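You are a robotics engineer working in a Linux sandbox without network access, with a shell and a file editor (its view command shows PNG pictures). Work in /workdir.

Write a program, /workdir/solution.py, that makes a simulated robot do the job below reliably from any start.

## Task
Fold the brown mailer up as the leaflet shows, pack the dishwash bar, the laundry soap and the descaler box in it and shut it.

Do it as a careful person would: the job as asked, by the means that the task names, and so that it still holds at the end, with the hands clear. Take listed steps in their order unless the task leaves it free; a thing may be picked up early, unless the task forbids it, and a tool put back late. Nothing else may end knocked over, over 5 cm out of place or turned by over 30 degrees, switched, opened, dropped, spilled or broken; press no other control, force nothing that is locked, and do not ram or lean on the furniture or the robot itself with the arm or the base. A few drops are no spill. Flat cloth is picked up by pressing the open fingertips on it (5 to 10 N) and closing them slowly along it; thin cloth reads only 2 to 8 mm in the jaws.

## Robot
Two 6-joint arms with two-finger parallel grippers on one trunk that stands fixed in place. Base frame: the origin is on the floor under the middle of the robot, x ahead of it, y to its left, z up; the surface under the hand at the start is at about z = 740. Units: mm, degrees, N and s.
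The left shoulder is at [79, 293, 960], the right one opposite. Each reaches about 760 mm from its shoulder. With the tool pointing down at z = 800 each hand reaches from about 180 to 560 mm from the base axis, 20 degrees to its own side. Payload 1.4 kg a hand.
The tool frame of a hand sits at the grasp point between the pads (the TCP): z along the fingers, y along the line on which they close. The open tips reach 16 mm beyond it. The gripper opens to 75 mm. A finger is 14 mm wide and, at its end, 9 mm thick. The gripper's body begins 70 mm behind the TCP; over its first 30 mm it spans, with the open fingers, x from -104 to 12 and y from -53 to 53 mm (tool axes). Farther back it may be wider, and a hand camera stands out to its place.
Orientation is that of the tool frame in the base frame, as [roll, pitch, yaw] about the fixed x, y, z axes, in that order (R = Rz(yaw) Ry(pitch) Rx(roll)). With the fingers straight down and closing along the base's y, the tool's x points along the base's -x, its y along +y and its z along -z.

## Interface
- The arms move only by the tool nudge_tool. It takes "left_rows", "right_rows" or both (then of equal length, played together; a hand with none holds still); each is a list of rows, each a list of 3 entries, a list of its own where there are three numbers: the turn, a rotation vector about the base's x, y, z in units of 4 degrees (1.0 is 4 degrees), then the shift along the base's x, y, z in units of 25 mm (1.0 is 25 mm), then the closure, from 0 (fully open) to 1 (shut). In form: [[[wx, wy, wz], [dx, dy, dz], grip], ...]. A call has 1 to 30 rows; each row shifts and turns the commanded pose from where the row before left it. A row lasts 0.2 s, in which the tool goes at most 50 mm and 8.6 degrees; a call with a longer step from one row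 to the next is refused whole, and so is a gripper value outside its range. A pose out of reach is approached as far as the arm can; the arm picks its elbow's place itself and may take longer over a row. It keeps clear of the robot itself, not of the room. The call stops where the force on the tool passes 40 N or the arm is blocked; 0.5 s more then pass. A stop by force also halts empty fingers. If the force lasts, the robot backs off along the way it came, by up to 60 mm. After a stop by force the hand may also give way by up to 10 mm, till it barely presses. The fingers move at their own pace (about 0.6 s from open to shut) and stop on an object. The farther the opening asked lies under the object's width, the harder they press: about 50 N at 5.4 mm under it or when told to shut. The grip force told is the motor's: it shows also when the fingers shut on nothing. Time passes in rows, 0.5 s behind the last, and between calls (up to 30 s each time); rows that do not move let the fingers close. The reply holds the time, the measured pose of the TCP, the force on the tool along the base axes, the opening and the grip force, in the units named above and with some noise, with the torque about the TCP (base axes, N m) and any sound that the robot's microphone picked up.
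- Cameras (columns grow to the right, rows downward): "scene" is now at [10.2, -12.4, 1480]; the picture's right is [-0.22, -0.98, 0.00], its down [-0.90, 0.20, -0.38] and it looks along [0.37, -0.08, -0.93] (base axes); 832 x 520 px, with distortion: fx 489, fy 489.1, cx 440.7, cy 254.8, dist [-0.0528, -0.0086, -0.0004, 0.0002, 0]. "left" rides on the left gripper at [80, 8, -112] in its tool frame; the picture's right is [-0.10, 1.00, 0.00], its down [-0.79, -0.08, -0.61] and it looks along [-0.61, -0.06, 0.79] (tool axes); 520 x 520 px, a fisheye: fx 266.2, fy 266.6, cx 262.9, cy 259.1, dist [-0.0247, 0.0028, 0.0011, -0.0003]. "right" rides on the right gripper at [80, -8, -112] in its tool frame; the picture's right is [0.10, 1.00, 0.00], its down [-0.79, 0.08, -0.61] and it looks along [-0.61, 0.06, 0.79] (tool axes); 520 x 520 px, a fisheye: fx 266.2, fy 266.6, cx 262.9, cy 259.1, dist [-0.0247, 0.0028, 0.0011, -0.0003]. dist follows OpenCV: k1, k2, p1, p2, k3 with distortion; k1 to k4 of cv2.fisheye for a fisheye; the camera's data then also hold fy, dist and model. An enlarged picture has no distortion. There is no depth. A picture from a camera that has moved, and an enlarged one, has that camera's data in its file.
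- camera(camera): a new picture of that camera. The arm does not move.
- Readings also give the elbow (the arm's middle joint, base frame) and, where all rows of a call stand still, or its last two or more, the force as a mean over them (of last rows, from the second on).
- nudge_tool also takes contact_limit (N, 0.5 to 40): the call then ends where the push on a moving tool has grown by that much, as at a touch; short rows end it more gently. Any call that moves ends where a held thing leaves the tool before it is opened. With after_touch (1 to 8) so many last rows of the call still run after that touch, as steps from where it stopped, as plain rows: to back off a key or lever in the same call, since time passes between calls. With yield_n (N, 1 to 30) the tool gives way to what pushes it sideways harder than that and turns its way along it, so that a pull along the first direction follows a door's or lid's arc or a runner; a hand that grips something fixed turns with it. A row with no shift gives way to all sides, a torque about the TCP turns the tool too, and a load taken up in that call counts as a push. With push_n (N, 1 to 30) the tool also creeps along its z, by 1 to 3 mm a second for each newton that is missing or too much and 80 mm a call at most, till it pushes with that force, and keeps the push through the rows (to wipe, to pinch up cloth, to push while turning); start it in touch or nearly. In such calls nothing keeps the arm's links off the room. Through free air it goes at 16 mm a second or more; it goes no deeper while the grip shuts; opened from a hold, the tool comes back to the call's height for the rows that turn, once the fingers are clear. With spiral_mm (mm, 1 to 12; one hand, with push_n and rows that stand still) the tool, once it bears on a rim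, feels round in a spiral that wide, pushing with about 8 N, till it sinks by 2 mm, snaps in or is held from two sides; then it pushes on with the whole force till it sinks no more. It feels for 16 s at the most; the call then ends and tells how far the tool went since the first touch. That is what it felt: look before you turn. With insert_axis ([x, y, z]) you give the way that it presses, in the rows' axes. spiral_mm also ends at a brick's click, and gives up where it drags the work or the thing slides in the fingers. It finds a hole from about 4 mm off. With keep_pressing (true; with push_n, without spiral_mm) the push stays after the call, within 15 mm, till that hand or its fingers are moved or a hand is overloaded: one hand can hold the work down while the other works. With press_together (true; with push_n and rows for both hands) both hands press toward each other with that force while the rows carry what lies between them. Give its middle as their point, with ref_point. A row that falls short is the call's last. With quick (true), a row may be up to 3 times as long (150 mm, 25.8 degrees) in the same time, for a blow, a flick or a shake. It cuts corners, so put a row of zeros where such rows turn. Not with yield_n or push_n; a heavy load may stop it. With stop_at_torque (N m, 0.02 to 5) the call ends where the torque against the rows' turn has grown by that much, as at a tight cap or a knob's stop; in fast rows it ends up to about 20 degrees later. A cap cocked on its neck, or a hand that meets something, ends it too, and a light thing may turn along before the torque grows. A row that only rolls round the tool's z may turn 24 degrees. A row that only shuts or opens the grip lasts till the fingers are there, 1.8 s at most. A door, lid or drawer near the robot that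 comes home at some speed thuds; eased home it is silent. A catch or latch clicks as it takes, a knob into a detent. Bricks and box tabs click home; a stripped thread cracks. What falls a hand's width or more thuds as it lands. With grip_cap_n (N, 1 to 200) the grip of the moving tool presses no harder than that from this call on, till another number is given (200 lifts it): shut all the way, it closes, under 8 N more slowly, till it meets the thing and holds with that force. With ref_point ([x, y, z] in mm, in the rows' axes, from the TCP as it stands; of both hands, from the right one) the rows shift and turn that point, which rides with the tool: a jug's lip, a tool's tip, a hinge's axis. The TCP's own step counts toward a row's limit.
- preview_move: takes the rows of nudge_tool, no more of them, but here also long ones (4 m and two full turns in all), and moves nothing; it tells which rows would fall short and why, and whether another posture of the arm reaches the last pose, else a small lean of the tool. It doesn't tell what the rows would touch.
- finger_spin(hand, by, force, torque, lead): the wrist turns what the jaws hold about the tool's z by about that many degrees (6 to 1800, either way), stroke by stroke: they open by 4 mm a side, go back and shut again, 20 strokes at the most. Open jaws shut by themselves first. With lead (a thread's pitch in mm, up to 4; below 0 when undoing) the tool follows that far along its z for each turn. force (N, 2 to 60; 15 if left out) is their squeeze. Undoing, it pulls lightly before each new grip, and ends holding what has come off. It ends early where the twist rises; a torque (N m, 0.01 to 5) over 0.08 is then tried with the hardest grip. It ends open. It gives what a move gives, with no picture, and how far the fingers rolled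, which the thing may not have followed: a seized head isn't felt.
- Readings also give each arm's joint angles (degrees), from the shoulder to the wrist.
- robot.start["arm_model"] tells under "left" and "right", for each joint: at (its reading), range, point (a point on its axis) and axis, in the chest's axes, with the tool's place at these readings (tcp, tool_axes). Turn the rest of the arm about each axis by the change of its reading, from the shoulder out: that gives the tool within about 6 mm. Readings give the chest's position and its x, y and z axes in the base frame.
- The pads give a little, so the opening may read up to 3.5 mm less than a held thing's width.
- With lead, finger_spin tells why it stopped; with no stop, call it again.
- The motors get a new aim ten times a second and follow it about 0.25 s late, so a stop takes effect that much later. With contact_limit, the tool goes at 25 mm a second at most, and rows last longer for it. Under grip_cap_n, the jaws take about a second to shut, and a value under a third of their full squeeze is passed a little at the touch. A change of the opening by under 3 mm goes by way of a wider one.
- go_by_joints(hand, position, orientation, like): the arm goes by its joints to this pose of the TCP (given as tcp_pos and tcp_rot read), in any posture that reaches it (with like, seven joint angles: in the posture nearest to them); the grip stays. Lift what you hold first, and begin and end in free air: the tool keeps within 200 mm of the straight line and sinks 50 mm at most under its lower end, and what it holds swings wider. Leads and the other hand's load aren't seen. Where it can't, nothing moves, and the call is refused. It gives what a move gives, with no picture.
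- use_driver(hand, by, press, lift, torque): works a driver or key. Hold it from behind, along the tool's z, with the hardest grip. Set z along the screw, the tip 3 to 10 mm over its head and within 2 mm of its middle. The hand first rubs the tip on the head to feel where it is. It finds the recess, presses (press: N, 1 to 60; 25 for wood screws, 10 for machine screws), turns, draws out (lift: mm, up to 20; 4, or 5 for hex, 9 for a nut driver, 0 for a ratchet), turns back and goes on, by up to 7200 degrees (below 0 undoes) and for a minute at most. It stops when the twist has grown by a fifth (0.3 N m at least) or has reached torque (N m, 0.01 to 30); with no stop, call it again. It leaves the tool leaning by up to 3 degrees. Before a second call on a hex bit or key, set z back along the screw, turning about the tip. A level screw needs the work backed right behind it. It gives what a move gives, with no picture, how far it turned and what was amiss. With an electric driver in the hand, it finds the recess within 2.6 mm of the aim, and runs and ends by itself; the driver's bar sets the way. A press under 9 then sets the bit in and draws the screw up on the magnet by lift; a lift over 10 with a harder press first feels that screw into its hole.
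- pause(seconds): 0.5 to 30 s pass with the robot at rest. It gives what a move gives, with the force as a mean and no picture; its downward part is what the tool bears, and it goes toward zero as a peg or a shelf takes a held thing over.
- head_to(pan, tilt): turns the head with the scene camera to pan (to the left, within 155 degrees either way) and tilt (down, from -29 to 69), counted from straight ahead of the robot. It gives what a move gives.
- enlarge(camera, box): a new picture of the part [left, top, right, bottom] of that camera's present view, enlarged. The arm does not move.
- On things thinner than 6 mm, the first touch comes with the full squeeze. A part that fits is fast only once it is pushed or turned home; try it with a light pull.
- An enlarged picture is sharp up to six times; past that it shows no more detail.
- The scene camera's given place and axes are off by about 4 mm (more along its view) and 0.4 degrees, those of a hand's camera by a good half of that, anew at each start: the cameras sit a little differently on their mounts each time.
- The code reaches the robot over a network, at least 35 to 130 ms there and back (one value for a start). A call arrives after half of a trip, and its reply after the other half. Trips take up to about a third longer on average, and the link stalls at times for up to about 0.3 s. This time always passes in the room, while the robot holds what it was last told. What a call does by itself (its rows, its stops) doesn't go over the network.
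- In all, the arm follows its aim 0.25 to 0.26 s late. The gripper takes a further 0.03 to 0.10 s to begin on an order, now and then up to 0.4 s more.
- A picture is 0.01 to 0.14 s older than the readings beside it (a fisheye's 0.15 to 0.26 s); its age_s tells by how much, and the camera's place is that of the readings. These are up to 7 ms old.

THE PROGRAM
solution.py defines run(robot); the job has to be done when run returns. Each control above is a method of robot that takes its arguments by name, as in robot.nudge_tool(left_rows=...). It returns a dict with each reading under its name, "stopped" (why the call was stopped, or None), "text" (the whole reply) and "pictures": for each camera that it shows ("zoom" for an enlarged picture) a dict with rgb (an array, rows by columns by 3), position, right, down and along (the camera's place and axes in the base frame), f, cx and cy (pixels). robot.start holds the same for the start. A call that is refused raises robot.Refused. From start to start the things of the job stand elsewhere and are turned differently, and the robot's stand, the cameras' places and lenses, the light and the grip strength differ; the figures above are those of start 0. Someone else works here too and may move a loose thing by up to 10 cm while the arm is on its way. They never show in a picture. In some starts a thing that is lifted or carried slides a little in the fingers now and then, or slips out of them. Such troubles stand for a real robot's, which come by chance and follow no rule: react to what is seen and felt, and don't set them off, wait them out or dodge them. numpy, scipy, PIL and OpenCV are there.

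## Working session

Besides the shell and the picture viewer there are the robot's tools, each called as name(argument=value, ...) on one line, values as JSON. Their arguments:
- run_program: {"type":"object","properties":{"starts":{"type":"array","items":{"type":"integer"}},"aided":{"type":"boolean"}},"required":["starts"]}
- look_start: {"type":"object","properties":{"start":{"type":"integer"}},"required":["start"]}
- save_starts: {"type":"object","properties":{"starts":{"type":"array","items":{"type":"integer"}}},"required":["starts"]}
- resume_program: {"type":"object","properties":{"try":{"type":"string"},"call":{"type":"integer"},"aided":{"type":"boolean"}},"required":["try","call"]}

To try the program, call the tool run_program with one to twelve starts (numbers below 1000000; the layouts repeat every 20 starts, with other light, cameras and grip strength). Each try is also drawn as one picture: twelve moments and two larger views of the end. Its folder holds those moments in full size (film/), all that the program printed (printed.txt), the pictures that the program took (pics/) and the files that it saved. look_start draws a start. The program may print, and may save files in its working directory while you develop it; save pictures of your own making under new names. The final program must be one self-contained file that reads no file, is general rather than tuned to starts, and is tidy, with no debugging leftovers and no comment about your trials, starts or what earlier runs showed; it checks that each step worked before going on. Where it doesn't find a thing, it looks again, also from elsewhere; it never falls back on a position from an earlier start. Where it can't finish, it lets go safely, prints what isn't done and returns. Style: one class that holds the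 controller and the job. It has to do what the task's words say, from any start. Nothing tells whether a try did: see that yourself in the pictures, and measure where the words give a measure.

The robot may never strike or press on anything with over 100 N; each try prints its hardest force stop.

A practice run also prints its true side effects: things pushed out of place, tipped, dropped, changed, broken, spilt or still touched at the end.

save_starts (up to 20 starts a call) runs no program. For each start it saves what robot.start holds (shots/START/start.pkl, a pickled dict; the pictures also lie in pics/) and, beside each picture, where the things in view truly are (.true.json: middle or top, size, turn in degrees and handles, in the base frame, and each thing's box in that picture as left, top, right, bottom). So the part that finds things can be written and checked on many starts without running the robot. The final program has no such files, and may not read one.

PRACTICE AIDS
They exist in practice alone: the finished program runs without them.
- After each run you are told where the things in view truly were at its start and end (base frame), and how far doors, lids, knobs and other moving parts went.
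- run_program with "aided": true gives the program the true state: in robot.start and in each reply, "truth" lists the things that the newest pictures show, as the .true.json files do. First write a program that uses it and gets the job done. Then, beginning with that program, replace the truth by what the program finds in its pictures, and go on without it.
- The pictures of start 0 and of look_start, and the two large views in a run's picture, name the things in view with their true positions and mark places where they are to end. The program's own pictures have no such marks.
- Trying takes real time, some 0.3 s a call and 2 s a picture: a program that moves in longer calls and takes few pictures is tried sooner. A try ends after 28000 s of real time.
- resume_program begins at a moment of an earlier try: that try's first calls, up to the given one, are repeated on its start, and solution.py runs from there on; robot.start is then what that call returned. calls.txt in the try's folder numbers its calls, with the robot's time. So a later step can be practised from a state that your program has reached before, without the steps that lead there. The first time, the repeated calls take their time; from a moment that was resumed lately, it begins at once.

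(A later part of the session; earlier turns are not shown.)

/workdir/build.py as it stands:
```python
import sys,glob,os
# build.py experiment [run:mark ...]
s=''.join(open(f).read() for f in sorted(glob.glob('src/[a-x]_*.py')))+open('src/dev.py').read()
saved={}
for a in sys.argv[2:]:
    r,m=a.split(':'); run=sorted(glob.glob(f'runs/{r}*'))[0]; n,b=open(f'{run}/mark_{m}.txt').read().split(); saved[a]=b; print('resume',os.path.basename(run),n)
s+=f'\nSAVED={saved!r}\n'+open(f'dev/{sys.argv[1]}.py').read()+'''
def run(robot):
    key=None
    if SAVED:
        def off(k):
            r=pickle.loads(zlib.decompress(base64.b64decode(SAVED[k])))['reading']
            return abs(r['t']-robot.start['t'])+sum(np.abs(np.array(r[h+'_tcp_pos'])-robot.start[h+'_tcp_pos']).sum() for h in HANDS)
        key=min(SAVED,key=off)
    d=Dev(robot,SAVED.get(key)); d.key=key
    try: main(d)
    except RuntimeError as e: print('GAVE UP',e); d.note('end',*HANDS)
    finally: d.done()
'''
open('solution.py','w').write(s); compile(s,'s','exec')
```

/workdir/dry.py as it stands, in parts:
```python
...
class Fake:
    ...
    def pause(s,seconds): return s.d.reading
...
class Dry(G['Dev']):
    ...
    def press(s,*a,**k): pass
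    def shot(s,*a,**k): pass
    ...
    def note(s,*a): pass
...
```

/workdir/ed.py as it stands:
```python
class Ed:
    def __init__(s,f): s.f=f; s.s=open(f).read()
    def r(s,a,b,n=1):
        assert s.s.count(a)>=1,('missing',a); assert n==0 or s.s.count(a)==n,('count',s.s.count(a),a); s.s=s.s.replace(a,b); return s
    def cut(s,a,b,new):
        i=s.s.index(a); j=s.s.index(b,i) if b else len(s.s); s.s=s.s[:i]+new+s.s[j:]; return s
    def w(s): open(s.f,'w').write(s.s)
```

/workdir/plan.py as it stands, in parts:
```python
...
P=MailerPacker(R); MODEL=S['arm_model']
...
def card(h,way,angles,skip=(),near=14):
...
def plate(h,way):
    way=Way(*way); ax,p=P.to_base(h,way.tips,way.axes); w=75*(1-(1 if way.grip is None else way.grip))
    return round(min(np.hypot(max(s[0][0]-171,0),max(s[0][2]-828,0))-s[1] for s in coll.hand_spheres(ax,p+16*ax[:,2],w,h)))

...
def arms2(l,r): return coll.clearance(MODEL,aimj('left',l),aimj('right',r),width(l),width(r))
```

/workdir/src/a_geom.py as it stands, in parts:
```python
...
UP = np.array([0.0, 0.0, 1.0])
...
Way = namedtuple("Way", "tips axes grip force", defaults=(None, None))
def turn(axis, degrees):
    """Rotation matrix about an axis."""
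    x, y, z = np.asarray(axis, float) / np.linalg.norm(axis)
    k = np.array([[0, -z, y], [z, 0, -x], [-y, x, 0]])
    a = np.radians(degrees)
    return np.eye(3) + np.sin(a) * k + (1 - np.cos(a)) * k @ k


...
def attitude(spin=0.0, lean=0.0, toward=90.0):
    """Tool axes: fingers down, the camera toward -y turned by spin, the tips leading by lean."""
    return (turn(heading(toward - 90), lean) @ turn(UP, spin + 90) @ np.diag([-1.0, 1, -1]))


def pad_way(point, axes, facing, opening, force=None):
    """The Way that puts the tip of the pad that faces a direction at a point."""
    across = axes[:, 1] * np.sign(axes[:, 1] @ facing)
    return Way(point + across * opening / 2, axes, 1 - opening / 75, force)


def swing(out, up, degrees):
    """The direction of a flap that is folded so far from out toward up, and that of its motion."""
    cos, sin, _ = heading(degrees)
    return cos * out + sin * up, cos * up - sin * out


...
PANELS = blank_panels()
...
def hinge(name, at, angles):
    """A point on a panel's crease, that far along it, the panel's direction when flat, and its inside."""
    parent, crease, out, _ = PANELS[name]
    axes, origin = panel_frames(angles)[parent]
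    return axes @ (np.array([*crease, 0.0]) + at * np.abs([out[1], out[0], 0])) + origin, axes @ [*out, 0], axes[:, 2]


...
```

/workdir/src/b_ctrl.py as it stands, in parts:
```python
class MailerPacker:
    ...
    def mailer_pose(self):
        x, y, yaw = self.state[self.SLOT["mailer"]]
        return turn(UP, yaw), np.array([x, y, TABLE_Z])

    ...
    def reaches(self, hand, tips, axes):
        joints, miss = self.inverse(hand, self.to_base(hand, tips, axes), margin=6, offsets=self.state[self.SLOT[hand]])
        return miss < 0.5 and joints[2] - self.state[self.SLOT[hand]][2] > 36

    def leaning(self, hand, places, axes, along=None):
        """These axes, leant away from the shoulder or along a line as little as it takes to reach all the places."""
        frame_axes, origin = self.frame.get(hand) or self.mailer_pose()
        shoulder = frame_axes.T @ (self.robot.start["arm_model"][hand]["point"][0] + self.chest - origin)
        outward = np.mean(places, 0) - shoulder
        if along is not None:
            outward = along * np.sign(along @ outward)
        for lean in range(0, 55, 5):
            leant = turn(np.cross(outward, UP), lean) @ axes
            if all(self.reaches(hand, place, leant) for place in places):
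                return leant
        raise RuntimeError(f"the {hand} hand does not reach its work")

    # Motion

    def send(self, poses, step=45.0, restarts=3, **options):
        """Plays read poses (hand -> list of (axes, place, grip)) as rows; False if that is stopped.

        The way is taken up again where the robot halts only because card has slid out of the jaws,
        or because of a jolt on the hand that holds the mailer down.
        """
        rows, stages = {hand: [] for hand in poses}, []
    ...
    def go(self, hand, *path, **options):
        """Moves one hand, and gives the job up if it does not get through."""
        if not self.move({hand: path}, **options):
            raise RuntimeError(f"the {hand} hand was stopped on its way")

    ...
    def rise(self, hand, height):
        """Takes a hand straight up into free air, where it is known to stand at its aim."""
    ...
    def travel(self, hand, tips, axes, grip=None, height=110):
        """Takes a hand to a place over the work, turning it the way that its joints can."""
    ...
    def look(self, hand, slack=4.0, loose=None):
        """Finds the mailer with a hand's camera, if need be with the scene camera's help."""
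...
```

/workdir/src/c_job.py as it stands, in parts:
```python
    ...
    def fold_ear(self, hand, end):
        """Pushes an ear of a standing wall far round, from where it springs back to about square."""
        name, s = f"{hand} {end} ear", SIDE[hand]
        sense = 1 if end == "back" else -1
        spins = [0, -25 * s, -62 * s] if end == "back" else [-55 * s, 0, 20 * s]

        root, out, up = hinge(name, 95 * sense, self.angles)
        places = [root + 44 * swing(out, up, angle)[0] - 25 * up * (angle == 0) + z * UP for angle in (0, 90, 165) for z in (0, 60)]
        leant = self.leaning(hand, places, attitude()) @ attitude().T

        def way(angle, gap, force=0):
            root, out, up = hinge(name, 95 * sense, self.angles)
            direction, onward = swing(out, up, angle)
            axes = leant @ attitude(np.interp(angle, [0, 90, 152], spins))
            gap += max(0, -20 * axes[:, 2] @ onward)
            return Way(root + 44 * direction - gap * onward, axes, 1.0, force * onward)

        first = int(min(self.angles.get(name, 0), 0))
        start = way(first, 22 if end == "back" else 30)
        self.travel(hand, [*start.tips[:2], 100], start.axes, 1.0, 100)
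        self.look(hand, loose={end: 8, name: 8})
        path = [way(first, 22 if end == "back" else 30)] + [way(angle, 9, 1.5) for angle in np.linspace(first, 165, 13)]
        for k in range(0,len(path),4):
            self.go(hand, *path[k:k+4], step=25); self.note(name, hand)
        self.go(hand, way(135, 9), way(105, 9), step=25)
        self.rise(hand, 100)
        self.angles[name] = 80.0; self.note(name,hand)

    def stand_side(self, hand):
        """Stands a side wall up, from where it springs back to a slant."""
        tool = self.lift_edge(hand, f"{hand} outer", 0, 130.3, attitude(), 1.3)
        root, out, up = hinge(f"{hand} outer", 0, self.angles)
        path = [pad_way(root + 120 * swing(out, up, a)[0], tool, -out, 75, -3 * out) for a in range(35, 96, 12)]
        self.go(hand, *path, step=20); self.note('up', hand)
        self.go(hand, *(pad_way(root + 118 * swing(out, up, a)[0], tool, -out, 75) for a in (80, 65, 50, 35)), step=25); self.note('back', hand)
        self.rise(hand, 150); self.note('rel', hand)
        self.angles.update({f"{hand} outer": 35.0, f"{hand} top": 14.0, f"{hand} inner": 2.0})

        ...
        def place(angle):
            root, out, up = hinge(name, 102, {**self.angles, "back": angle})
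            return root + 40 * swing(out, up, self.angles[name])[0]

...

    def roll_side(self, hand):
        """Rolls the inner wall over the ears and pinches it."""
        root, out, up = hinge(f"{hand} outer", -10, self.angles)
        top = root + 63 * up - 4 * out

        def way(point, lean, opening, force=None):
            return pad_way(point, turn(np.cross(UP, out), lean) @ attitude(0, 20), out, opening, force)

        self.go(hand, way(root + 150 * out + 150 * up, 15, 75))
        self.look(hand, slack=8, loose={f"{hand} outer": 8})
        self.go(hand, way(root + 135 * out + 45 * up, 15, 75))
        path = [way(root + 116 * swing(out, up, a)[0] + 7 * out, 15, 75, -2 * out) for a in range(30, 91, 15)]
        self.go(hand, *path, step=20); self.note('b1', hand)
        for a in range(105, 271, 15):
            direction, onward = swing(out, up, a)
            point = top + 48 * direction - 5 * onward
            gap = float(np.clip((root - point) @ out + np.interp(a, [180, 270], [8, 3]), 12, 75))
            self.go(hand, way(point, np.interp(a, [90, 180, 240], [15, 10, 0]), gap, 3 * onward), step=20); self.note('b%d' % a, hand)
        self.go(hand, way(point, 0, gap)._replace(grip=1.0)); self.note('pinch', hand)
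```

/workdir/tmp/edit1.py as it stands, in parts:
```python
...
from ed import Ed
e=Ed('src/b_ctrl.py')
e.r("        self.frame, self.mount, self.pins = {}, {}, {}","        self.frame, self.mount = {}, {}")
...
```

resume_program(try="064_start14", call=129, aided=true)

```text
start 14: the program ran to its end; ended at 277 s after 45 calls; force stops 2, the hardest at 47 N; side effects: parcel right front ear is still touched; parcel left side is still touched; picture: runs/073_start14/film.png
truly, at the start (base frame, mm): brown mailer middle [324.0, -141.0, 741.0], turned -85.0 degrees; dishwash bar middle [511.0, 231.0, 752.0], turned 101.0 degrees; brown mailer inside top [328.0, -141.0, 743.0], turned -85.0 degrees; laundry soap middle [428.0, 210.0, 752.0], turned 104.0 degrees; descaler box middle [346.0, 190.0, 752.0], turned 107.0 degrees; brown mailer left outer wall middle [312.0, -2.0, 741.0], turned to 0.0 degrees (shut 90.0, open 0.0); brown mailer back wall middle [422.0, -132.0, 741.0], turned to -0.0 degrees (shut 90.0, open 0.0); brown mailer front wall middle [227.0, -150.0, 741.0], turned to 0.0 degrees (shut 90.0, open 0.0); brown mailer left wall top middle [309.0, 33.0, 741.0], turned to 0.0 degrees (shut 90.0, open 0.0); brown mailer left back ear middle [409.0, 2.0, 741.0], turned to 0.0 degrees (shut 90.0, open 0.0); brown mailer left front ear middle [216.0, -15.0, 741.0], turned to -0.0 degrees (shut 90.0, open 0.0); bath cleaner card middle [246.0, 574.0, 778.0], turned -90.0 degrees; shelf divider middle [310.0, 397.0, 775.0], turned 0.0 degrees; brown mailer left inner wall middle [306.0, 67.0, 741.0], turned to 0.0 degrees (shut 90.0, open 0.0); shelf divider middle [360.0, 397.0, 775.0], turned 0.0 degrees; brown mailer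 right outer wall middle [336.0, -280.0, 741.0], turned to 0.0 degrees (shut 90.0, open 0.0)
truly, at the end (base frame, mm): brown mailer middle [362.0, -153.0, 745.0], turned -102.0 degrees; dishwash bar middle [511.0, 231.0, 752.0], turned 101.0 degrees; brown mailer inside top [366.0, -153.0, 747.0], turned -102.0 degrees; laundry soap middle [428.0, 210.0, 752.0], turned 104.0 degrees; descaler box middle [346.0, 190.0, 752.0], turned 107.0 degrees; brown mailer left outer wall middle [392.0, -16.0, 741.0], turned to 2.0 degrees (shut 90.0, open 0.0); brown mailer left wall top middle [399.0, 18.0, 742.0], turned to 1.0 degrees (shut 90.0, open 0.0); brown mailer right front ear middle [243.0, -259.0, 771.0], turned to -34.4 degrees (shut 90.0, open 0.0); brown mailer left front ear middle [335.0, -37.0, 781.0], turned to 88.0 degrees (shut 90.0, open 0.0); brown mailer left back ear middle [429.0, -57.0, 778.0], turned to 87.8 degrees (shut 90.0, open 0.0); brown mailer left inner wall middle [407.0, 52.0, 743.0], turned to 0.8 degrees (shut 90.0, open 0.0); brown mailer right outer wall middle [333.0, -289.0, 750.0], turned to -0.0 degrees (shut 90.0, open 0.0); brown mailer right wall top middle [326.0, -323.0, 752.0], turned to 0.8 degrees (shut 90.0, open 0.0); brown mailer right inner wall middle [318.0, -357.0, 753.0], turned to 0.0 degrees (shut 90.0, open 0.0); brown mailer front wall middle [285.0, -135.0, 774.0], turned to 65.7 degrees (shut 90.0, open 0.0); brown mailer back wall middle [435.0, -167.0, 776.0], turned to 75.5 degrees (shut 90.0, open 0.0)
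truly, parts that move: brown mailer left outer wall turns from 90 (shut) to 0 (open) degrees: 0 at the start, -5.7 to 2.1 on the way, 2 at the end; brown mailer back wall turns from 90 (shut) to 0 (open) degrees: -0 at the start, -0 to 76 on the way, 75.5 at the end; brown mailer front wall turns from 90 (shut) to 0 (open) degrees: 0 at the start, 0 to 160.2 on the way, 65.7 at the end; brown mailer left wall top turns from 90 (shut) to 0 (open) degrees: 0 at the start, 0 to 3.7 on the way, 1 at the end; brown mailer left back ear turns from 90 (shut) to 0 (open) degrees: 0 at the start, -14.5 to 172 on the way, 87.8 at the end; brown mailer left front ear turns from 90 (shut) to 0 (open) degrees: -0 at the start, -74.4 to 172 on the way, 88 at the end; brown mailer left inner wall turns from 90 (shut) to 0 (open) degrees: 0 at the start, 0 to 0.9 on the way, 0.8 at the end; brown mailer right outer wall turns from 90 (shut) to 0 (open) degrees: 0 at the start, -0.1 to 2.8 on the way, -0 at the end
133 press 1.6 r:36,14,2 lag-8,17,6 F0,3,18 w0.0 rbe=-15 lbe=-14 M=(361,-151,-99,0)
   STOP 137 stopped in row 6 (right hand): the force on the tool passed its limit at 40 N (the readings are from after the stop); the commanded pose is now the measured one
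139 front l:-63,-12,42 lag6,-4,-1 F-1,-5,5 w33.1 r:37,13,2 lag-9,14,5 F-1,2,20 w0.0 lfe=0 low=0 l=-71 rbe=-14 fw=134 M=(365,-150,-102,0)
140 press 25.3 l:-62,-2,26 lag7,-3,6 F-5,-10,15 w33.1 lfe=-74 fw=160 rfe=-74
MARK front 142 t 229.8 lfe=-36 rlw=90 l=-71 rbe=-14 fw=90 bw=73 lbe=-14 rfe=-36 M=(365,-150,-102,0)
  look 150 left 176 0.60 M 358,-154,-102 rw=91 lw=96 b=73 l=-69 lbe=-15 rbe=-13 f=77 lfe=-21 rfe=-8
   STOP 174 stopped in row 5 (right hand): the force on the tool passed its limit at 47 N (the readings are from after the stop); the commanded pose is now the measured one
GAVE UP the right hand was stopped on its way
174 end l:-127,-8,5 lag0,0,0 F-2,0,5 w0.0 r:143,-127,47 lag0,0,0 F0,-3,4 w0.0 lfe=88 low=2 lwt=1 liw=1 rbe=-18 fw=65 bw=76 lbe=88 rwt=1 rfe=-34 llw=95 M=(362,-153,-102,2)
```

```bash
cd /workdir && python3 - <<'E'
from ed import Ed
Ed('src/c_job.py').r('''        self.press("left", 17, 6, np.array([0, 0.4, -1]))
''','''        self.reading = self.robot.pause(seconds=6); self.note('dwell', 'left')
''').r('int(self.angles["front"]), 138, 18)','int(self.angles["front"]), 147, 18, 8)').r('first, last, hold):','first, last, hold, extra=0):').r('''            return pad_way(point, axes, -out, opening, force * (share * onward - (1 - share) * 2 * out))''','''            push = force * (share * onward - (1 - share) * 2 * out) - np.interp(angle, [132, 147], [0, extra]) * UP
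            return pad_way(point, axes, -out, opening, push)''').r('first = int(min(self.angles.get(name, 0), 0))','first = int(min(self.angles.get(name, 0), -10)) - 8').r('"left front ear": -8.0, "right front ear": -8.0','"left front ear": -10.0, "right front ear": -10.0').w()
E
python3 build.py x1 064_start14:start && python3 dry.py 30
```

```text
resume 064_start14 129
dry 064_start14:start
  mark front 218.6
  mark ears 276.0
  mark stood 301.2
  mark held 307.4
  mark rolled 323.2
```

resume_program(try="064_start14", call=129, aided=true)

```text
start 14: the program ran to its end; ended at 254 s after 28 calls; force stops 1, the hardest at 40 N; side effects: parcel right side is still touched; picture: runs/074_start14/film.png
truly, at the start (base frame, mm): brown mailer middle [324.0, -141.0, 741.0], turned -85.0 degrees; dishwash bar middle [511.0, 231.0, 752.0], turned 101.0 degrees; brown mailer inside top [328.0, -141.0, 743.0], turned -85.0 degrees; laundry soap middle [428.0, 210.0, 752.0], turned 104.0 degrees; descaler box middle [346.0, 190.0, 752.0], turned 107.0 degrees; brown mailer left outer wall middle [312.0, -2.0, 741.0], turned to 0.0 degrees (shut 90.0, open 0.0); brown mailer back wall middle [422.0, -132.0, 741.0], turned to -0.0 degrees (shut 90.0, open 0.0); brown mailer front wall middle [227.0, -150.0, 741.0], turned to 0.0 degrees (shut 90.0, open 0.0); brown mailer left wall top middle [309.0, 33.0, 741.0], turned to 0.0 degrees (shut 90.0, open 0.0); brown mailer left back ear middle [409.0, 2.0, 741.0], turned to 0.0 degrees (shut 90.0, open 0.0); brown mailer left front ear middle [216.0, -15.0, 741.0], turned to -0.0 degrees (shut 90.0, open 0.0); bath cleaner card middle [246.0, 574.0, 778.0], turned -90.0 degrees; shelf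 divider middle [310.0, 397.0, 775.0], turned 0.0 degrees; brown mailer left inner wall middle [306.0, 67.0, 741.0], turned to 0.0 degrees (shut 90.0, open 0.0); shelf divider middle [360.0, 397.0, 775.0], turned 0.0 degrees; brown mailer right outer wall middle [336.0, -280.0, 741.0], turned to 0.0 degrees (shut 90.0, open 0.0)
truly, at the end (base frame, mm): brown mailer middle [365.0, -152.0, 741.0], turned -102.0 degrees; dishwash bar middle [511.0, 231.0, 752.0], turned 101.0 degrees; brown mailer inside top [369.0, -153.0, 743.0], turned -102.0 degrees; laundry soap middle [428.0, 210.0, 752.0], turned 104.0 degrees; descaler box middle [346.0, 190.0, 752.0], turned 107.0 degrees; brown mailer right outer wall middle [334.0, -289.0, 741.0], turned to -0.0 degrees (shut 90.0, open 0.0); brown mailer right wall top middle [327.0, -323.0, 741.0], turned to 0.3 degrees (shut 90.0, open 0.0); brown mailer right front ear middle [265.0, -268.0, 771.0], turned to -0.6 degrees (shut 90.0, open 0.0); brown mailer left lid wing middle [533.0, -93.0, 827.0], turned to 95.4 degrees (shut 90.0, open 0.0); brown mailer right inner wall middle [319.0, -357.0, 742.0], turned to -0.0 degrees (shut 90.0, open 0.0); brown mailer left back ear middle [474.0, -39.0, 768.0], turned to -14.3 degrees (shut 90.0, open 0.0); brown mailer right back ear middle [417.0, -301.0, 768.0], turned to -14.5 degrees (shut 90.0, open 0.0); brown mailer front wall middle [294.0, -137.0, 772.0], turned to 78.7 degrees (shut 90.0, open 0.0); brown mailer left outer wall middle [395.0, -16.0, 742.0], turned to 0.0 degrees (shut 90.0, open 0.0); brown mailer lid middle [512.0, -185.0, 803.0], turned to -70.8 degrees (shut 90.0, open 0.0); brown mailer left wall top middle [402.0, 18.0, 742.0], turned to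 0.1 degrees (shut 90.0, open 0.0)
truly, parts that move: brown mailer left outer wall turns from 90 (shut) to 0 (open) degrees: 0 at the start, 0 to 0.7 on the way, 0 at the end; brown mailer back wall turns from 90 (shut) to 0 (open) degrees: -0 at the start, -0 to 72.8 on the way, 72.3 at the end; brown mailer front wall turns from 90 (shut) to 0 (open) degrees: 0 at the start, 0 to 140.9 on the way, 78.7 at the end; brown mailer left wall top turns from 90 (shut) to 0 (open) degrees: 0 at the start, 0 to 0.2 on the way, 0.1 at the end; brown mailer left back ear turns from 90 (shut) to 0 (open) degrees: 0 at the start, -14.5 to 0 on the way, -14.3 at the end; brown mailer left front ear turns from 90 (shut) to 0 (open) degrees: -0 at the start, -12.5 to 164.6 on the way, 84.5 at the end; brown mailer left inner wall turns from 90 (shut) to 0 (open) degrees: 0 at the start, 0 to 0 on the way, 0 at the end; brown mailer right outer wall turns from 90 (shut) to 0 (open) degrees: 0 at the start, 0 to 0.1 on the way, -0 at the end
133 press 1.7 r:36,14,2 lag-8,17,5 F0,3,18 w0.0 rbe=-15 lbe=-14 M=(361,-151,-99,0)
   STOP 137 stopped in row 8 (right hand): the force on the tool passed its limit at 40 N (the readings are from after the stop); the commanded pose is now the measured one
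139 front l:-63,-8,38 lag22,16,18 F-1,-4,14 w29.4 r:37,14,1 lag-9,16,4 F1,4,21 w0.0 lfe=-8 low=0 l=-71 rbe=-14 fw=140 bw=72 rfe=-8 M=(367,-152,-102,0)
140 dwell l:-63,-7,38 lag22,16,18 F1,-2,12 w29.4 lfe=-12 fw=141 rfe=-12
MARK front 142 t 230.6 lfe=-1 rlw=90 l=-71 rbe=-14 fw=82 bw=72 lbe=-14 rfe=-1 M=(367,-152,-102,0)
  look 150 left 178 0.58 M 360,-155,-102 rw=91 lw=96 b=72 l=-68 lbe=-16 rbe=-13 f=86 lfe=-2 rfe=-10
   SHORT 157 left hand out of reach, approached as far as the arm can: row 4 (row 4: the arm can't take that pose from this posture; short by 20.0 mm and 3.0 degrees)
GAVE UP the left hand was stopped on its way
157 end l:-127,103,102 lag0,0,0 F-1,-1,1 w0.1 r:132,-12,3 lag-12,-9,9 F2,0,15 w0.0 lfe=84 fw=79 llw=95 M=(365,-152,-102,0)
```

```bash
cd /workdir && python3 - <<'E'
from ed import Ed
Ed('src/b_ctrl.py').cut('    def leaning(self','    # Motion','''    def lean_for(self, hand, ways, along=None):
        """The least lean, away from the shoulder or along a line, with which a hand reaches all these Ways."""
        frame_axes, origin = self.frame.get(hand) or self.mailer_pose()
        shoulder = frame_axes.T @ (self.robot.start["arm_model"][hand]["point"][0] + self.chest - origin)
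        outward = np.mean([way[0] for way in ways], 0) - shoulder
        if along is not None:
            outward = along * np.sign(along @ outward)
        for degrees in range(0, 55, 5):
            lean = turn(np.cross(outward, UP), degrees)
            if all(self.reaches(hand, way[0], lean @ way[1]) for way in ways):
                return lean
        raise RuntimeError(f"the {hand} hand does not reach its work")

    def leaning(self, hand, places, axes, along=None):
        return self.lean_for(hand, [(place, axes) for place in places], along) @ axes

''').w()
Ed('src/c_job.py').cut('''        root, out, up = hinge(name, 95 * sense, self.angles)
        places =''','''    def stand_side''','''        lean = np.eye(3)

        def way(angle, gap, force=0, height=None):
            root, out, up = hinge(name, 95 * sense, self.angles)
            direction, onward = swing(out, up, angle)
            axes = lean @ attitude(np.interp(angle, [0, 90, 152], spins))
            tips = root + 44 * direction - (gap + max(0, -20 * axes[:, 2] @ onward)) * onward
            return Way(np.array([*tips[:2], height or tips[2]]), axes, 1.0, force * onward)

        first, gap = min(self.angles.get(name, 0), -10) - 5, 24
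        lean = self.lean_for(hand, [way(first, gap + 8, 0, 100), way(first, gap + 8), way(90, 9), way(165, 9)])
        self.travel(hand, *way(first, gap, 0, 100)[:3], 100)
        self.look(hand, loose={end: 8, name: 8})
        self.go(hand, way(first, gap), *(way(angle, 9, 1.5) for angle in np.linspace(first, 160, 13)), step=25); self.note(name, hand)
        self.go(hand, way(135, 9), way(105, 9), step=25)
        self.rise(hand, 100)
        self.angles[name] = 80.0; self.note(name,hand)

''').r('int(self.angles["front"]), 147, 18, 8)','int(self.angles["front"]), 152, 18, 9)').w()
E
python3 build.py x1 074_start14:front && python3 dry.py 30;  python3 build.py x1 064_start14:start
```

```text
resume 074_start14 142
dry 074_start14:front
  mark ears 280.8
  mark stood 306.0
  mark held 312.2
  mark rolled 328.0
resume 064_start14 129
```

resume_program(try="064_start14", call=129, aided=true)

```text
start 14: the program ran to its end; ended at 340 s after 86 calls; force stops 2, the hardest at 40 N; side effects: parcel left back ear is still touched; picture: runs/075_start14/film.png
truly, at the start (base frame, mm): brown mailer middle [324.0, -141.0, 741.0], turned -85.0 degrees; dishwash bar middle [511.0, 231.0, 752.0], turned 101.0 degrees; brown mailer inside top [328.0, -141.0, 743.0], turned -85.0 degrees; laundry soap middle [428.0, 210.0, 752.0], turned 104.0 degrees; descaler box middle [346.0, 190.0, 752.0], turned 107.0 degrees; brown mailer left outer wall middle [312.0, -2.0, 741.0], turned to 0.0 degrees (shut 90.0, open 0.0); brown mailer back wall middle [422.0, -132.0, 741.0], turned to -0.0 degrees (shut 90.0, open 0.0); brown mailer front wall middle [227.0, -150.0, 741.0], turned to 0.0 degrees (shut 90.0, open 0.0); brown mailer left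 wall top middle [309.0, 33.0, 741.0], turned to 0.0 degrees (shut 90.0, open 0.0); brown mailer left back ear middle [409.0, 2.0, 741.0], turned to 0.0 degrees (shut 90.0, open 0.0); brown mailer left front ear middle [216.0, -15.0, 741.0], turned to -0.0 degrees (shut 90.0, open 0.0); bath cleaner card middle [246.0, 574.0, 778.0], turned -90.0 degrees; shelf divider middle [310.0, 397.0, 775.0], turned 0.0 degrees; brown mailer left inner wall middle [306.0, 67.0, 741.0], turned to 0.0 degrees (shut 90.0, open 0.0); shelf divider middle [360.0, 397.0, 775.0], turned 0.0 degrees; brown mailer right outer wall middle [336.0, -280.0, 741.0], turned to 0.0 degrees (shut 90.0, open 0.0)
truly, at the end (base frame, mm): brown mailer middle [367.0, -151.0, 741.0], turned -102.0 degrees; dishwash bar middle [511.0, 231.0, 752.0], turned 101.0 degrees; brown mailer inside top [371.0, -152.0, 743.0], turned -102.0 degrees; laundry soap middle [428.0, 210.0, 752.0], turned 104.0 degrees; descaler box middle [346.0, 190.0, 752.0], turned 107.0 degrees; brown mailer left back ear middle [424.0, -56.0, 771.0], turned to 89.2 degrees (shut 90.0, open 0.0); brown mailer left front ear middle [348.0, -37.0, 777.0], turned to 84.9 degrees (shut 90.0, open 0.0); brown mailer left outer wall middle [397.0, -14.0, 742.0], turned to 0.0 degrees (shut 90.0, open 0.0); brown mailer left wall top middle [404.0, 20.0, 742.0], turned to 0.1 degrees (shut 90.0, open 0.0); brown mailer right inner wall middle [327.0, -333.0, 804.0], turned to 1.3 degrees (shut 90.0, open 0.0); brown mailer left inner wall middle [412.0, 53.0, 742.0], turned to 0.0 degrees (shut 90.0, open 0.0); brown mailer back wall middle [430.0, -165.0, 773.0], turned to 92.0 degrees (shut 90.0, open 0.0); brown mailer left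 lid wing middle [509.0, -85.0, 840.0], turned to 95.3 degrees (shut 90.0, open 0.0); brown mailer right wall top middle [332.0, -310.0, 780.0], turned to 11.0 degrees (shut 90.0, open 0.0); brown mailer front wall middle [296.0, -135.0, 772.0], turned to 78.7 degrees (shut 90.0, open 0.0); brown mailer right outer wall middle [338.0, -282.0, 759.0], turned to 34.3 degrees (shut 90.0, open 0.0)
truly, parts that move: brown mailer left outer wall turns from 90 (shut) to 0 (open) degrees: 0 at the start, 0 to 0.7 on the way, 0 at the end; brown mailer back wall turns from 90 (shut) to 0 (open) degrees: -0 at the start, -0 to 92 on the way, 92 at the end; brown mailer front wall turns from 90 (shut) to 0 (open) degrees: 0 at the start, 0 to 142.7 on the way, 78.7 at the end; brown mailer left wall top turns from 90 (shut) to 0 (open) degrees: 0 at the start, 0 to 0.2 on the way, 0.1 at the end; brown mailer left back ear turns from 90 (shut) to 0 (open) degrees: 0 at the start, -14.5 to 169.3 on the way, 89.2 at the end; brown mailer left front ear turns from 90 (shut) to 0 (open) degrees: -0 at the start, -17.3 to 167.2 on the way, 84.9 at the end; brown mailer left inner wall turns from 90 (shut) to 0 (open) degrees: 0 at the start, 0 to 0 on the way, 0 at the end; brown mailer right outer wall turns from 90 (shut) to 0 (open) degrees: 0 at the start, 0 to 79.4 on the way, 34.3 at the end
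133 press 1.7 r:36,14,2 lag-8,17,5 F0,3,18 w0.0 rbe=-15 lbe=-14 M=(361,-151,-99,0)
   STOP 137 stopped in row 9 (right hand): the force on the tool passed its limit at 40 N (the readings are from after the stop); the commanded pose is now the measured one
   STOP 139 stopped in row 13 (right hand): the force on the tool passed its limit at 40 N (the readings are from after the stop); the commanded pose is now the measured one
141 front l:-64,-8,34 lag23,18,21 F0,-2,15 w27.3 r:36,14,1 lag-9,16,4 F2,5,24 w0.0 lfe=-13 low=0 l=-71 rbe=-14 fw=142 bw=72 rfe=-13 M=(369,-152,-103,0)
142 dwell l:-64,-8,34 lag23,18,20 F1,-2,13 w27.3 lfe=-17 fw=143 rfe=-17
MARK front 144 t 233.3 lfe=-5 rlw=90 l=-71 rbe=-14 fw=84 bw=72 lbe=-14 rfe=-5 M=(369,-152,-103,0)
  look 152 left 197 0.62 M 361,-153,-103 rw=91 lw=97 b=72 l=-69 lbe=-17 rbe=-13 f=85 lfe=-4 rfe=-10
MARK ears 177 t 291.1 lfe=85 rlw=87 l=-82 rbe=82 fw=80 bw=67 lbe=87 rfe=79 llw=95 M=(366,-152,-103,0)
  look 184 right FAILED
MARK stood 206 t 329.4 lfe=85 rlw=87 l=-82 rbe=82 fw=79 bw=67 lbe=87 row=36 rwt=11 rfe=79 riw=1 llw=95 M=(366,-151,-103,0)
211 grasp l:-107,45,55 lag1,0,5 F1,2,2 w1.8 lbe=90 M=(366,-150,-103,0)
212 held l:-107,19,38 lag16,28,26 F1,2,15 w1.8 bw=92 lbe=89 M=(367,-151,-102,0)
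MARK held 212 t 337.0 lfe=85 rlw=87 l=-82 rbe=82 fw=79 bw=92 lbe=89 row=36 rwt=11 rfe=79 riw=1 llw=95 M=(367,-151,-102,0)
   SHORT 215 right hand out of reach, approached as far as the arm can: row 3 (row 3: the arm would meet the robot's body; short by 4.0 mm and 0.0 degrees)
GAVE UP the right hand was stopped on its way
215 end l:-106,20,39 lag16,27,26 F0,2,11 w1.8 r:282,-10,42 lag0,0,0 F1,1,0 w74.9 l=-81 row=34
```

```bash
cd /workdir && python3 - <<'E'
from ed import Ed
Ed('src/c_job.py').cut('    def roll_side',None,'''    def roll_side(self, hand):
        """Rolls the inner wall over the ears and pinches it."""
        root, out, up = hinge(f"{hand} outer", -10, self.angles)
        top = root + 63 * up - 4 * out

        def way(point, lean, opening, force=None):
            ahead = np.interp((point - root) @ out, [20, 100], [20, 0])
            return pad_way(point, turn(np.cross(UP, out), lean) @ attitude(0, ahead), out, opening, force)

        self.travel(hand, *way(root + 130 * out + 130 * up, 15, 75)[:3], 130)
        self.look(hand, slack=8, loose={f"{hand} outer": 8})
        self.go(hand, way(root + 126 * out + 50 * up, 15, 75))
        path = [way(root + 116 * swing(out, up, a)[0] + 7 * out, 15, 75, -2 * out) for a in range(30, 91, 15)]
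        self.go(hand, *path, step=20); self.note('b1', hand)
        for a in range(105, 271, 15):
            direction, onward = swing(out, up, a)
            point = top + 48 * direction - 5 * onward
            gap = float(np.clip((root - point) @ out + np.interp(a, [180, 270], [8, 3]), 12, 75))
            self.go(hand, way(point, np.interp(a, [90, 180, 240], [15, 10, 0]), gap, 3 * onward), step=20); self.shot(); self.note('b%d' % a, hand)
        self.go(hand, way(point, 0, gap)._replace(grip=1.0)); self.shot(); self.note('pinch', hand)

''').w()
E
cat > tmp/c.py <<'E'
import sys; sys.path.insert(0,'/workdir')
from plan import *
P.note=P.shot=P.look=P.travel=lambda *a,**k:None
place(358,-151,-103); got=[]; P.go=lambda h,*p,**o: got.extend(p)
P.roll_side('right')
hold=Way(np.array([-107,19,38.]),turn([1,0,0],25)@attitude(0,10),1,-15*UP)
A={'back':92,'lid':-80,'right wing':88,'left wing':95,'front':80}
for w in got: print(w.tips,P.reaches('right',w.tips,w.axes),plate('right',w),arms2(hold,w),card('right',w,A,[n for n in PANELS if 'right' in n and 'wing' not in n]))
E
python3 tmp/c.py; python3 build.py x1 075_start14:held
```

```text
[270. -10.  42.] True 69 (299, 'j5', 'fin') (132, 'slant', 'back')
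[252. -10.  50.] True 77 (275, 'j5', 'fin') (116, 'slant', 'back')
[233. -10.  74.] True 96 (251, 'j5', 'fin') (108, 'slant', 'right wing')
[209. -10.  92.] True 103 (224, 'j5', 'fin') (100, 'slant', 'right wing')
[181. -10. 104.] True 101 (195, 'j5', 'fin') (93, 'slant', 'right wing')
[151. -10. 108.] True 96 (165, 'j5', 'fin') (86, 'slant', 'right wing')
[106. -10. 110.] True 100 (136, 'j5', 'body') (80, 'slant', 'right wing')
[100. -10. 105.] True 96 (127, 'j5', 'body') (78, 'fin', 'front')
[ 94. -10.  97.] True 89 (120, 'j5', 'body') (73, 'fin', 'front')
[ 90. -10.  88.] True 81 (116, 'j5', 'body') (66, 'fin', 'front')
[ 87. -10.  76.] True 71 (114, 'j5', 'body') (60, 'fin', 'front')
[ 86. -10.  64.] True 60 (116, 'j5', 'body') (55, 'fin', 'front')
[ 86. -10.  53.] True 51 (117, 'j5', 'body') (52, 'fin', 'front')
[ 87. -10.  42.] True 43 (109, 'j5', 'j5') (49, 'fin', 'front')
[ 90. -10.  33.] True 35 (102, 'j5', 'j5') (44, 'fin', 'floor')
[ 94. -10.  25.] True 30 (97, 'j5', 'j5') (37, 'fin', 'floor')
[ 99. -10.  19.] True 24 (103, 'j5', 'j5') (31, 'fin', 'floor')
[105. -10.  16.] True 21 (110, 'j5', 'j5') (28, 'fin', 'floor')
[105. -10.  16.] True 21 (109, 'j5', 'j5') (26, 'slant', 'right wing')
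resume 075_start14 212
```

```bash
cd /workdir && sed -i 's/\[20, 100\], \[20, 0\])/[20, 100], [12, 0])/' src/c_job.py && python3 tmp/c.py | tail -2; python3 build.py x1 075_start14:held
```

```text
[105. -10.  16.] True 44 (118, 'j5', 'j5') (13, 'slant', 'right wing')
[105. -10.  16.] True 44 (117, 'j5', 'j5') (11, 'slant', 'right wing')
resume 075_start14 212
```

resume_program(try="075_start14", call=212, aided=true)

```text
start 14: the program ran to its end; ended at 362 s after 43 calls; force stops 2, the hardest at 40 N; side effects: parcel left back ear is still touched; parcel right side is still touched; parcel right inner is still touched; picture: runs/076_start14/film.png
truly, at the start (base frame, mm): brown mailer middle [324.0, -141.0, 741.0], turned -85.0 degrees; dishwash bar middle [511.0, 231.0, 752.0], turned 101.0 degrees; brown mailer inside top [328.0, -141.0, 743.0], turned -85.0 degrees; laundry soap middle [428.0, 210.0, 752.0], turned 104.0 degrees; descaler box middle [346.0, 190.0, 752.0], turned 107.0 degrees; brown mailer left outer wall middle [312.0, -2.0, 741.0], turned to 0.0 degrees (shut 90.0, open 0.0); brown mailer back wall middle [422.0, -132.0, 741.0], turned to -0.0 degrees (shut 90.0, open 0.0); brown mailer front wall middle [227.0, -150.0, 741.0], turned to 0.0 degrees (shut 90.0, open 0.0); brown mailer left wall top middle [309.0, 33.0, 741.0], turned to 0.0 degrees (shut 90.0, open 0.0); brown mailer left back ear middle [409.0, 2.0, 741.0], turned to 0.0 degrees (shut 90.0, open 0.0); brown mailer left front ear middle [216.0, -15.0, 741.0], turned to -0.0 degrees (shut 90.0, open 0.0); bath cleaner card middle [246.0, 574.0, 778.0], turned -90.0 degrees; shelf divider middle [310.0, 397.0, 775.0], turned 0.0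 degrees; brown mailer left inner wall middle [306.0, 67.0, 741.0], turned to 0.0 degrees (shut 90.0, open 0.0); shelf divider middle [360.0, 397.0, 775.0], turned 0.0 degrees; brown mailer right outer wall middle [336.0, -280.0, 741.0], turned to 0.0 degrees (shut 90.0, open 0.0)
truly, at the end (base frame, mm): brown mailer middle [367.0, -154.0, 741.0], turned -102.0 degrees; dishwash bar middle [511.0, 231.0, 752.0], turned 101.0 degrees; brown mailer inside top [371.0, -154.0, 743.0], turned -102.0 degrees; laundry soap middle [428.0, 210.0, 752.0], turned 104.0 degrees; descaler box middle [346.0, 190.0, 752.0], turned 107.0 degrees; brown mailer right outer wall middle [344.0, -259.0, 773.0], turned to 90.4 degrees (shut 90.0, open 0.0); brown mailer right inner wall middle [346.0, -253.0, 777.0], turned to 121.0 degrees (shut 90.0, open 0.0); brown mailer right front ear middle [305.0, -248.0, 775.0], turned to 89.9 degrees (shut 90.0, open 0.0); brown mailer left back ear middle [424.0, -58.0, 771.0], turned to 88.4 degrees (shut 90.0, open 0.0); brown mailer right wall top middle [345.0, -256.0, 806.0], turned to 58.5 degrees (shut 90.0, open 0.0); brown mailer right back ear middle [380.0, -264.0, 771.0], turned to 89.9 degrees (shut 90.0, open 0.0); brown mailer left front ear middle [349.0, -41.0, 775.0], turned to 86.3 degrees (shut 90.0, open 0.0); brown mailer left outer wall middle [396.0, -17.0, 742.0], turned to 0.2 degrees (shut 90.0, open 0.0); brown mailer left wall top middle [403.0, 17.0, 742.0], turned to 0.1 degrees (shut 90.0, open 0.0); brown mailer left inner wall middle [411.0, 51.0, 742.0], turned to 0.0 degrees (shut 90.0, open 0.0); brown mailer front wall middle [298.0, -139.0, 773.0], turned to 82.8 degrees (shut 90.0, open 0.0)
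truly, parts that move: brown mailer left outer wall turns from 90 (shut) to 0 (open) degrees: 0 at the start, 0 to 0.7 on the way, 0.2 at the end; brown mailer back wall turns from 90 (shut) to 0 (open) degrees: -0 at the start, -0 to 92 on the way, 91.4 at the end; brown mailer front wall turns from 90 (shut) to 0 (open) degrees: 0 at the start, 0 to 141.6 on the way, 82.8 at the end; brown mailer left wall top turns from 90 (shut) to 0 (open) degrees: 0 at the start, 0 to 0.2 on the way, 0.1 at the end; brown mailer left back ear turns from 90 (shut) to 0 (open) degrees: 0 at the start, -14.5 to 169.7 on the way, 88.4 at the end; brown mailer left front ear turns from 90 (shut) to 0 (open) degrees: -0 at the start, -14 to 168.4 on the way, 86.3 at the end; brown mailer left inner wall turns from 90 (shut) to 0 (open) degrees: 0 at the start, 0 to 0 on the way, 0 at the end; brown mailer right outer wall turns from 90 (shut) to 0 (open) degrees: 0 at the start, -0.1 to 90.6 on the way, 90.4 at the end
216 b1 r:150,-9,109 lag4,1,0 F2,3,0 w74.7 lfe=86 riw=4 rwt=16 fw=78 rfe=88 l=-81 row=82 rbe=89 M=(367,-152,-102,0)
219 b105 r:104,-10,111 lag5,-1,0 F1,0,0 w19.1 riw=6 rwt=19 rfe=91 row=90 rbe=90
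222 b120 r:98,-10,107 lag4,-1,1 F2,1,2 w31.8 riw=11 rwt=27 rfe=92
225 b135 r:92,-10,100 lag2,0,2 F1,0,3 w41.9 riw=13 rwt=36 rfe=93
228 b150 r:87,-10,90 lag-1,0,2 F1,2,2 w50.8 rwt=50 rfe=95
231 b165 r:84,-10,79 lag-3,1,3 F1,1,3 w57.0 rwt=61 rfe=97
234 b180 r:83,-11,67 lag-5,1,4 F0,-1,3 w60.2 riw=22 rwt=66 fw=79 rfe=98
237 b195 r:83,-11,56 lag-6,2,4 F-2,0,5 w58.4 riw=44 rwt=59 rfe=97
240 b210 r:87,-11,45 lag-6,2,4 F0,-2,4 w55.0 riw=66 rwt=55 rfe=94 rbe=96
243 b225 r:88,-10,35 lag-10,3,3 F-3,2,2 w47.0 riw=82 rwt=52 fw=80 rfe=93 rbe=94
246 b240 r:91,-11,28 lag-12,3,4 F-2,-1,6 w37.3 riw=96 rwt=50 rfe=92 rbe=93
249 b255 r:97,-10,23 lag-12,3,4 F-2,-1,12 w24.5 riw=110 rwt=52 fw=81 rfe=91 rbe=90
252 b270 r:104,-10,20 lag-10,3,4 F-1,1,7 w12.1 riw=120 bw=91 rwt=57 fw=83 rfe=90 M=(367,-153,-102,0)
255 pinch r:105,-9,19 lag0,1,2 F-2,-3,1 w8.4 lbe=88 riw=121 rwt=58 M=(367,-154,-102,0)
MARK rolled 255 t 361.3 lbe=88 lfe=86 riw=121 bw=91 llw=95 rwt=58 fw=83 rfe=90 l=-81 row=90 rbe=90 M=(367,-154,-102,0)
```

```bash
cd /workdir && python3 - <<'E'
from ed import Ed
Ed('src/c_job.py').r('''        self.reading = self.robot.pause(seconds=6); self.note('dwell', 'left')
''','''        self.press("left", 17, 6, np.array([0, 0.4, -1]))
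''').r('int(self.angles["front"]), 152, 18, 9)','int(self.angles["front"]), 138, 18)').r('first, last, hold, extra=0):','first, last, hold):').r('''            push = force * (share * onward - (1 - share) * 2 * out) - np.interp(angle, [132, 147], [0, extra]) * UP
            return pad_way(point, axes, -out, opening, push)''','''            return pad_way(point, axes, -out, opening, force * (share * onward - (1 - share) * 2 * out))''').r('"front": 85.0, "left front ear": -10.0, "right front ear": -10.0','"front": 88.0, "left front ear": -34.0, "right front ear": -34.0').r("step=20); self.shot(); self.note('b%d' % a, hand)","step=20); self.shot(); a%30 or self.note('b%d' % a, hand)").r('''self.shot(); self.note('pinch', hand)
''','''self.shot(); self.note('pinch', hand)
        self.press(hand, 15, 2); self.shot(); self.note('p15', hand)
        self.press(hand, 25, 2); self.shot(); self.note('p25', hand)
''').w()
E
python3 build.py x1 064_start14:start && python3 dry.py 30
```

```text
resume 064_start14 129
dry 064_start14:start
  mark front 218.4
  mark ears 268.2
  mark stood 293.4
  mark held 299.6
  mark rolled 315.4
```

resume_program(try="064_start14", call=129, aided=true)

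```text
start 14: the program ran to its end; ended at 297 s after 57 calls; force stops 1, the hardest at 40 N; side effects: parcel is still touched; picture: runs/077_start14/film.png
truly, at the start (base frame, mm): brown mailer middle [324.0, -141.0, 741.0], turned -85.0 degrees; dishwash bar middle [511.0, 231.0, 752.0], turned 101.0 degrees; brown mailer inside top [328.0, -141.0, 743.0], turned -85.0 degrees; laundry soap middle [428.0, 210.0, 752.0], turned 104.0 degrees; descaler box middle [346.0, 190.0, 752.0], turned 107.0 degrees; brown mailer left outer wall middle [312.0, -2.0, 741.0], turned to 0.0 degrees (shut 90.0, open 0.0); brown mailer back wall middle [422.0, -132.0, 741.0], turned to -0.0 degrees (shut 90.0, open 0.0); brown mailer front wall middle [227.0, -150.0, 741.0], turned to 0.0 degrees (shut 90.0, open 0.0); brown mailer left wall top middle [309.0, 33.0, 741.0], turned to 0.0 degrees (shut 90.0, open 0.0); brown mailer left back ear middle [409.0, 2.0, 741.0], turned to 0.0 degrees (shut 90.0, open 0.0); brown mailer left front ear middle [216.0, -15.0, 741.0], turned to -0.0 degrees (shut 90.0, open 0.0); bath cleaner card middle [246.0, 574.0, 778.0], turned -90.0 degrees; shelf divider middle [310.0, 397.0, 775.0], turned 0.0 degrees; brown mailer left inner wall middle [306.0, 67.0, 741.0], turned to 0.0 degrees (shut 90.0, open 0.0); shelf divider middle [360.0, 397.0, 775.0], turned 0.0 degrees; brown mailer right outer wall middle [336.0, -280.0, 741.0], turned to 0.0 degrees (shut 90.0, open 0.0)
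truly, at the end (base frame, mm): brown mailer middle [417.0, -146.0, 741.0], turned -86.0 degrees; dishwash bar middle [511.0, 231.0, 752.0], turned 101.0 degrees; brown mailer inside top [421.0, -145.0, 743.0], turned -86.0 degrees; descaler box middle [346.0, 190.0, 752.0], turned 107.0 degrees; brown mailer left front ear middle [356.0, -43.0, 782.0], turned to 86.0 degrees (shut 90.0, open 0.0); brown mailer right inner wall middle [432.0, -354.0, 742.0], turned to 0.0 degrees (shut 90.0, open 0.0); brown mailer right wall top middle [429.0, -320.0, 742.0], turned to 0.2 degrees (shut 90.0, open 0.0); brown mailer front wall middle [337.0, -151.0, 769.0], turned to 63.3 degrees (shut 90.0, open 0.0); brown mailer left outer wall middle [407.0, -6.0, 742.0], turned to 0.1 degrees (shut 90.0, open 0.0); brown mailer right outer wall middle [427.0, -285.0, 742.0], turned to 0.0 degrees (shut 90.0, open 0.0); brown mailer left back ear middle [470.0, -35.0, 784.0], turned to 85.9 degrees (shut 90.0, open 0.0); brown mailer right front ear middle [345.0, -286.0, 767.0], turned to -4.3 degrees (shut 90.0, open 0.0); brown mailer left wall top middle [405.0, 29.0, 742.0], turned to 0.6 degrees (shut 90.0, open 0.0); brown mailer back wall middle [503.0, -140.0, 767.0], turned to 53.0 degrees (shut 90.0, open 0.0); brown mailer right back ear middle [513.0, -274.0, 764.0], turned to -5.6 degrees (shut 90.0, open 0.0); brown mailer left inner wall middle [403.0, 63.0, 742.0], turned to 0.1 degrees (shut 90.0, open 0.0)
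truly, parts that move: brown mailer left outer wall turns from 90 (shut) to 0 (open) degrees: 0 at the start, 0 to 0.7 on the way, 0.1 at the end; brown mailer back wall turns from 90 (shut) to 0 (open) degrees: -0 at the start, -0 to 75.7 on the way, 53 at the end; brown mailer front wall turns from 90 (shut) to 0 (open) degrees: 0 at the start, 0 to 148 on the way, 63.3 at the end; brown mailer left wall top turns from 90 (shut) to 0 (open) degrees: 0 at the start, 0 to 0.6 on the way, 0.6 at the end; brown mailer left back ear turns from 90 (shut) to 0 (open) degrees: 0 at the start, -14.5 to 168 on the way, 85.9 at the end; brown mailer left front ear turns from 90 (shut) to 0 (open) degrees: -0 at the start, -31.6 to 168.1 on the way, 86 at the end; brown mailer left inner wall turns from 90 (shut) to 0 (open) degrees: 0 at the start, 0 to 0.1 on the way, 0.1 at the end; brown mailer right outer wall turns from 90 (shut) to 0 (open) degrees: 0 at the start, 0 to 0.2 on the way, 0 at the end
133 press 1.6 r:37,14,2 lag-8,17,5 F1,2,18 w0.0 low=0 rbe=-15 lbe=-14 M=(360,-151,-99,0)
   STOP 137 stopped in row 14 (right hand): the force on the tool passed its limit at 40 N (the readings are from after the stop); the commanded pose is now the measured one
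139 front l:-66,-16,43 lag3,-8,0 F-1,-6,3 w33.6 r:37,15,1 lag-9,15,4 F2,4,20 w0.0 l=-71 rbe=-14 fw=114 bw=72 M=(371,-152,-104,0)
140 press 21.6 l:-64,-2,29 lag5,-2,6 F-3,-7,17 w33.3 lfe=-32 fw=148 rfe=-32
MARK front 142 t 229.3 lfe=-12 rlw=90 l=-71 rbe=-14 fw=85 bw=72 lbe=-14 rfe=-12 M=(371,-152,-104,0)
  look 150 left 161 0.63 M 362,-156,-104 rw=91 lw=96 b=75 l=-66 lbe=-14 rbe=-13 f=96 lfe=-13 rfe=-34
  look 172 right FAILED
MARK ears 177 t 287.3 lfe=86 rlw=90 lwt=1 l=-52 rbe=-6 fw=63 bw=52 lbe=96 rfe=-4 llw=95 M=(418,-145,-86,0)
  look 184 right FAILED
  look 185 scene 243 0.63 M 412,-148,-86 rw=97 lw=91 b=70 l=-68 lbe=83 rbe=80 f=98 lfe=80 rfe=80
  look 186 right FAILED
GAVE UP the mailer is not seen as it should be
186 end l:-52,-28,3 lag8,3,12 F-5,-1,19 w0.0 r:210,-7,53 lag2,3,1 F0,0,0 w74.9 bw=53 lbe=86 M=(417,-146,-86,0)
```

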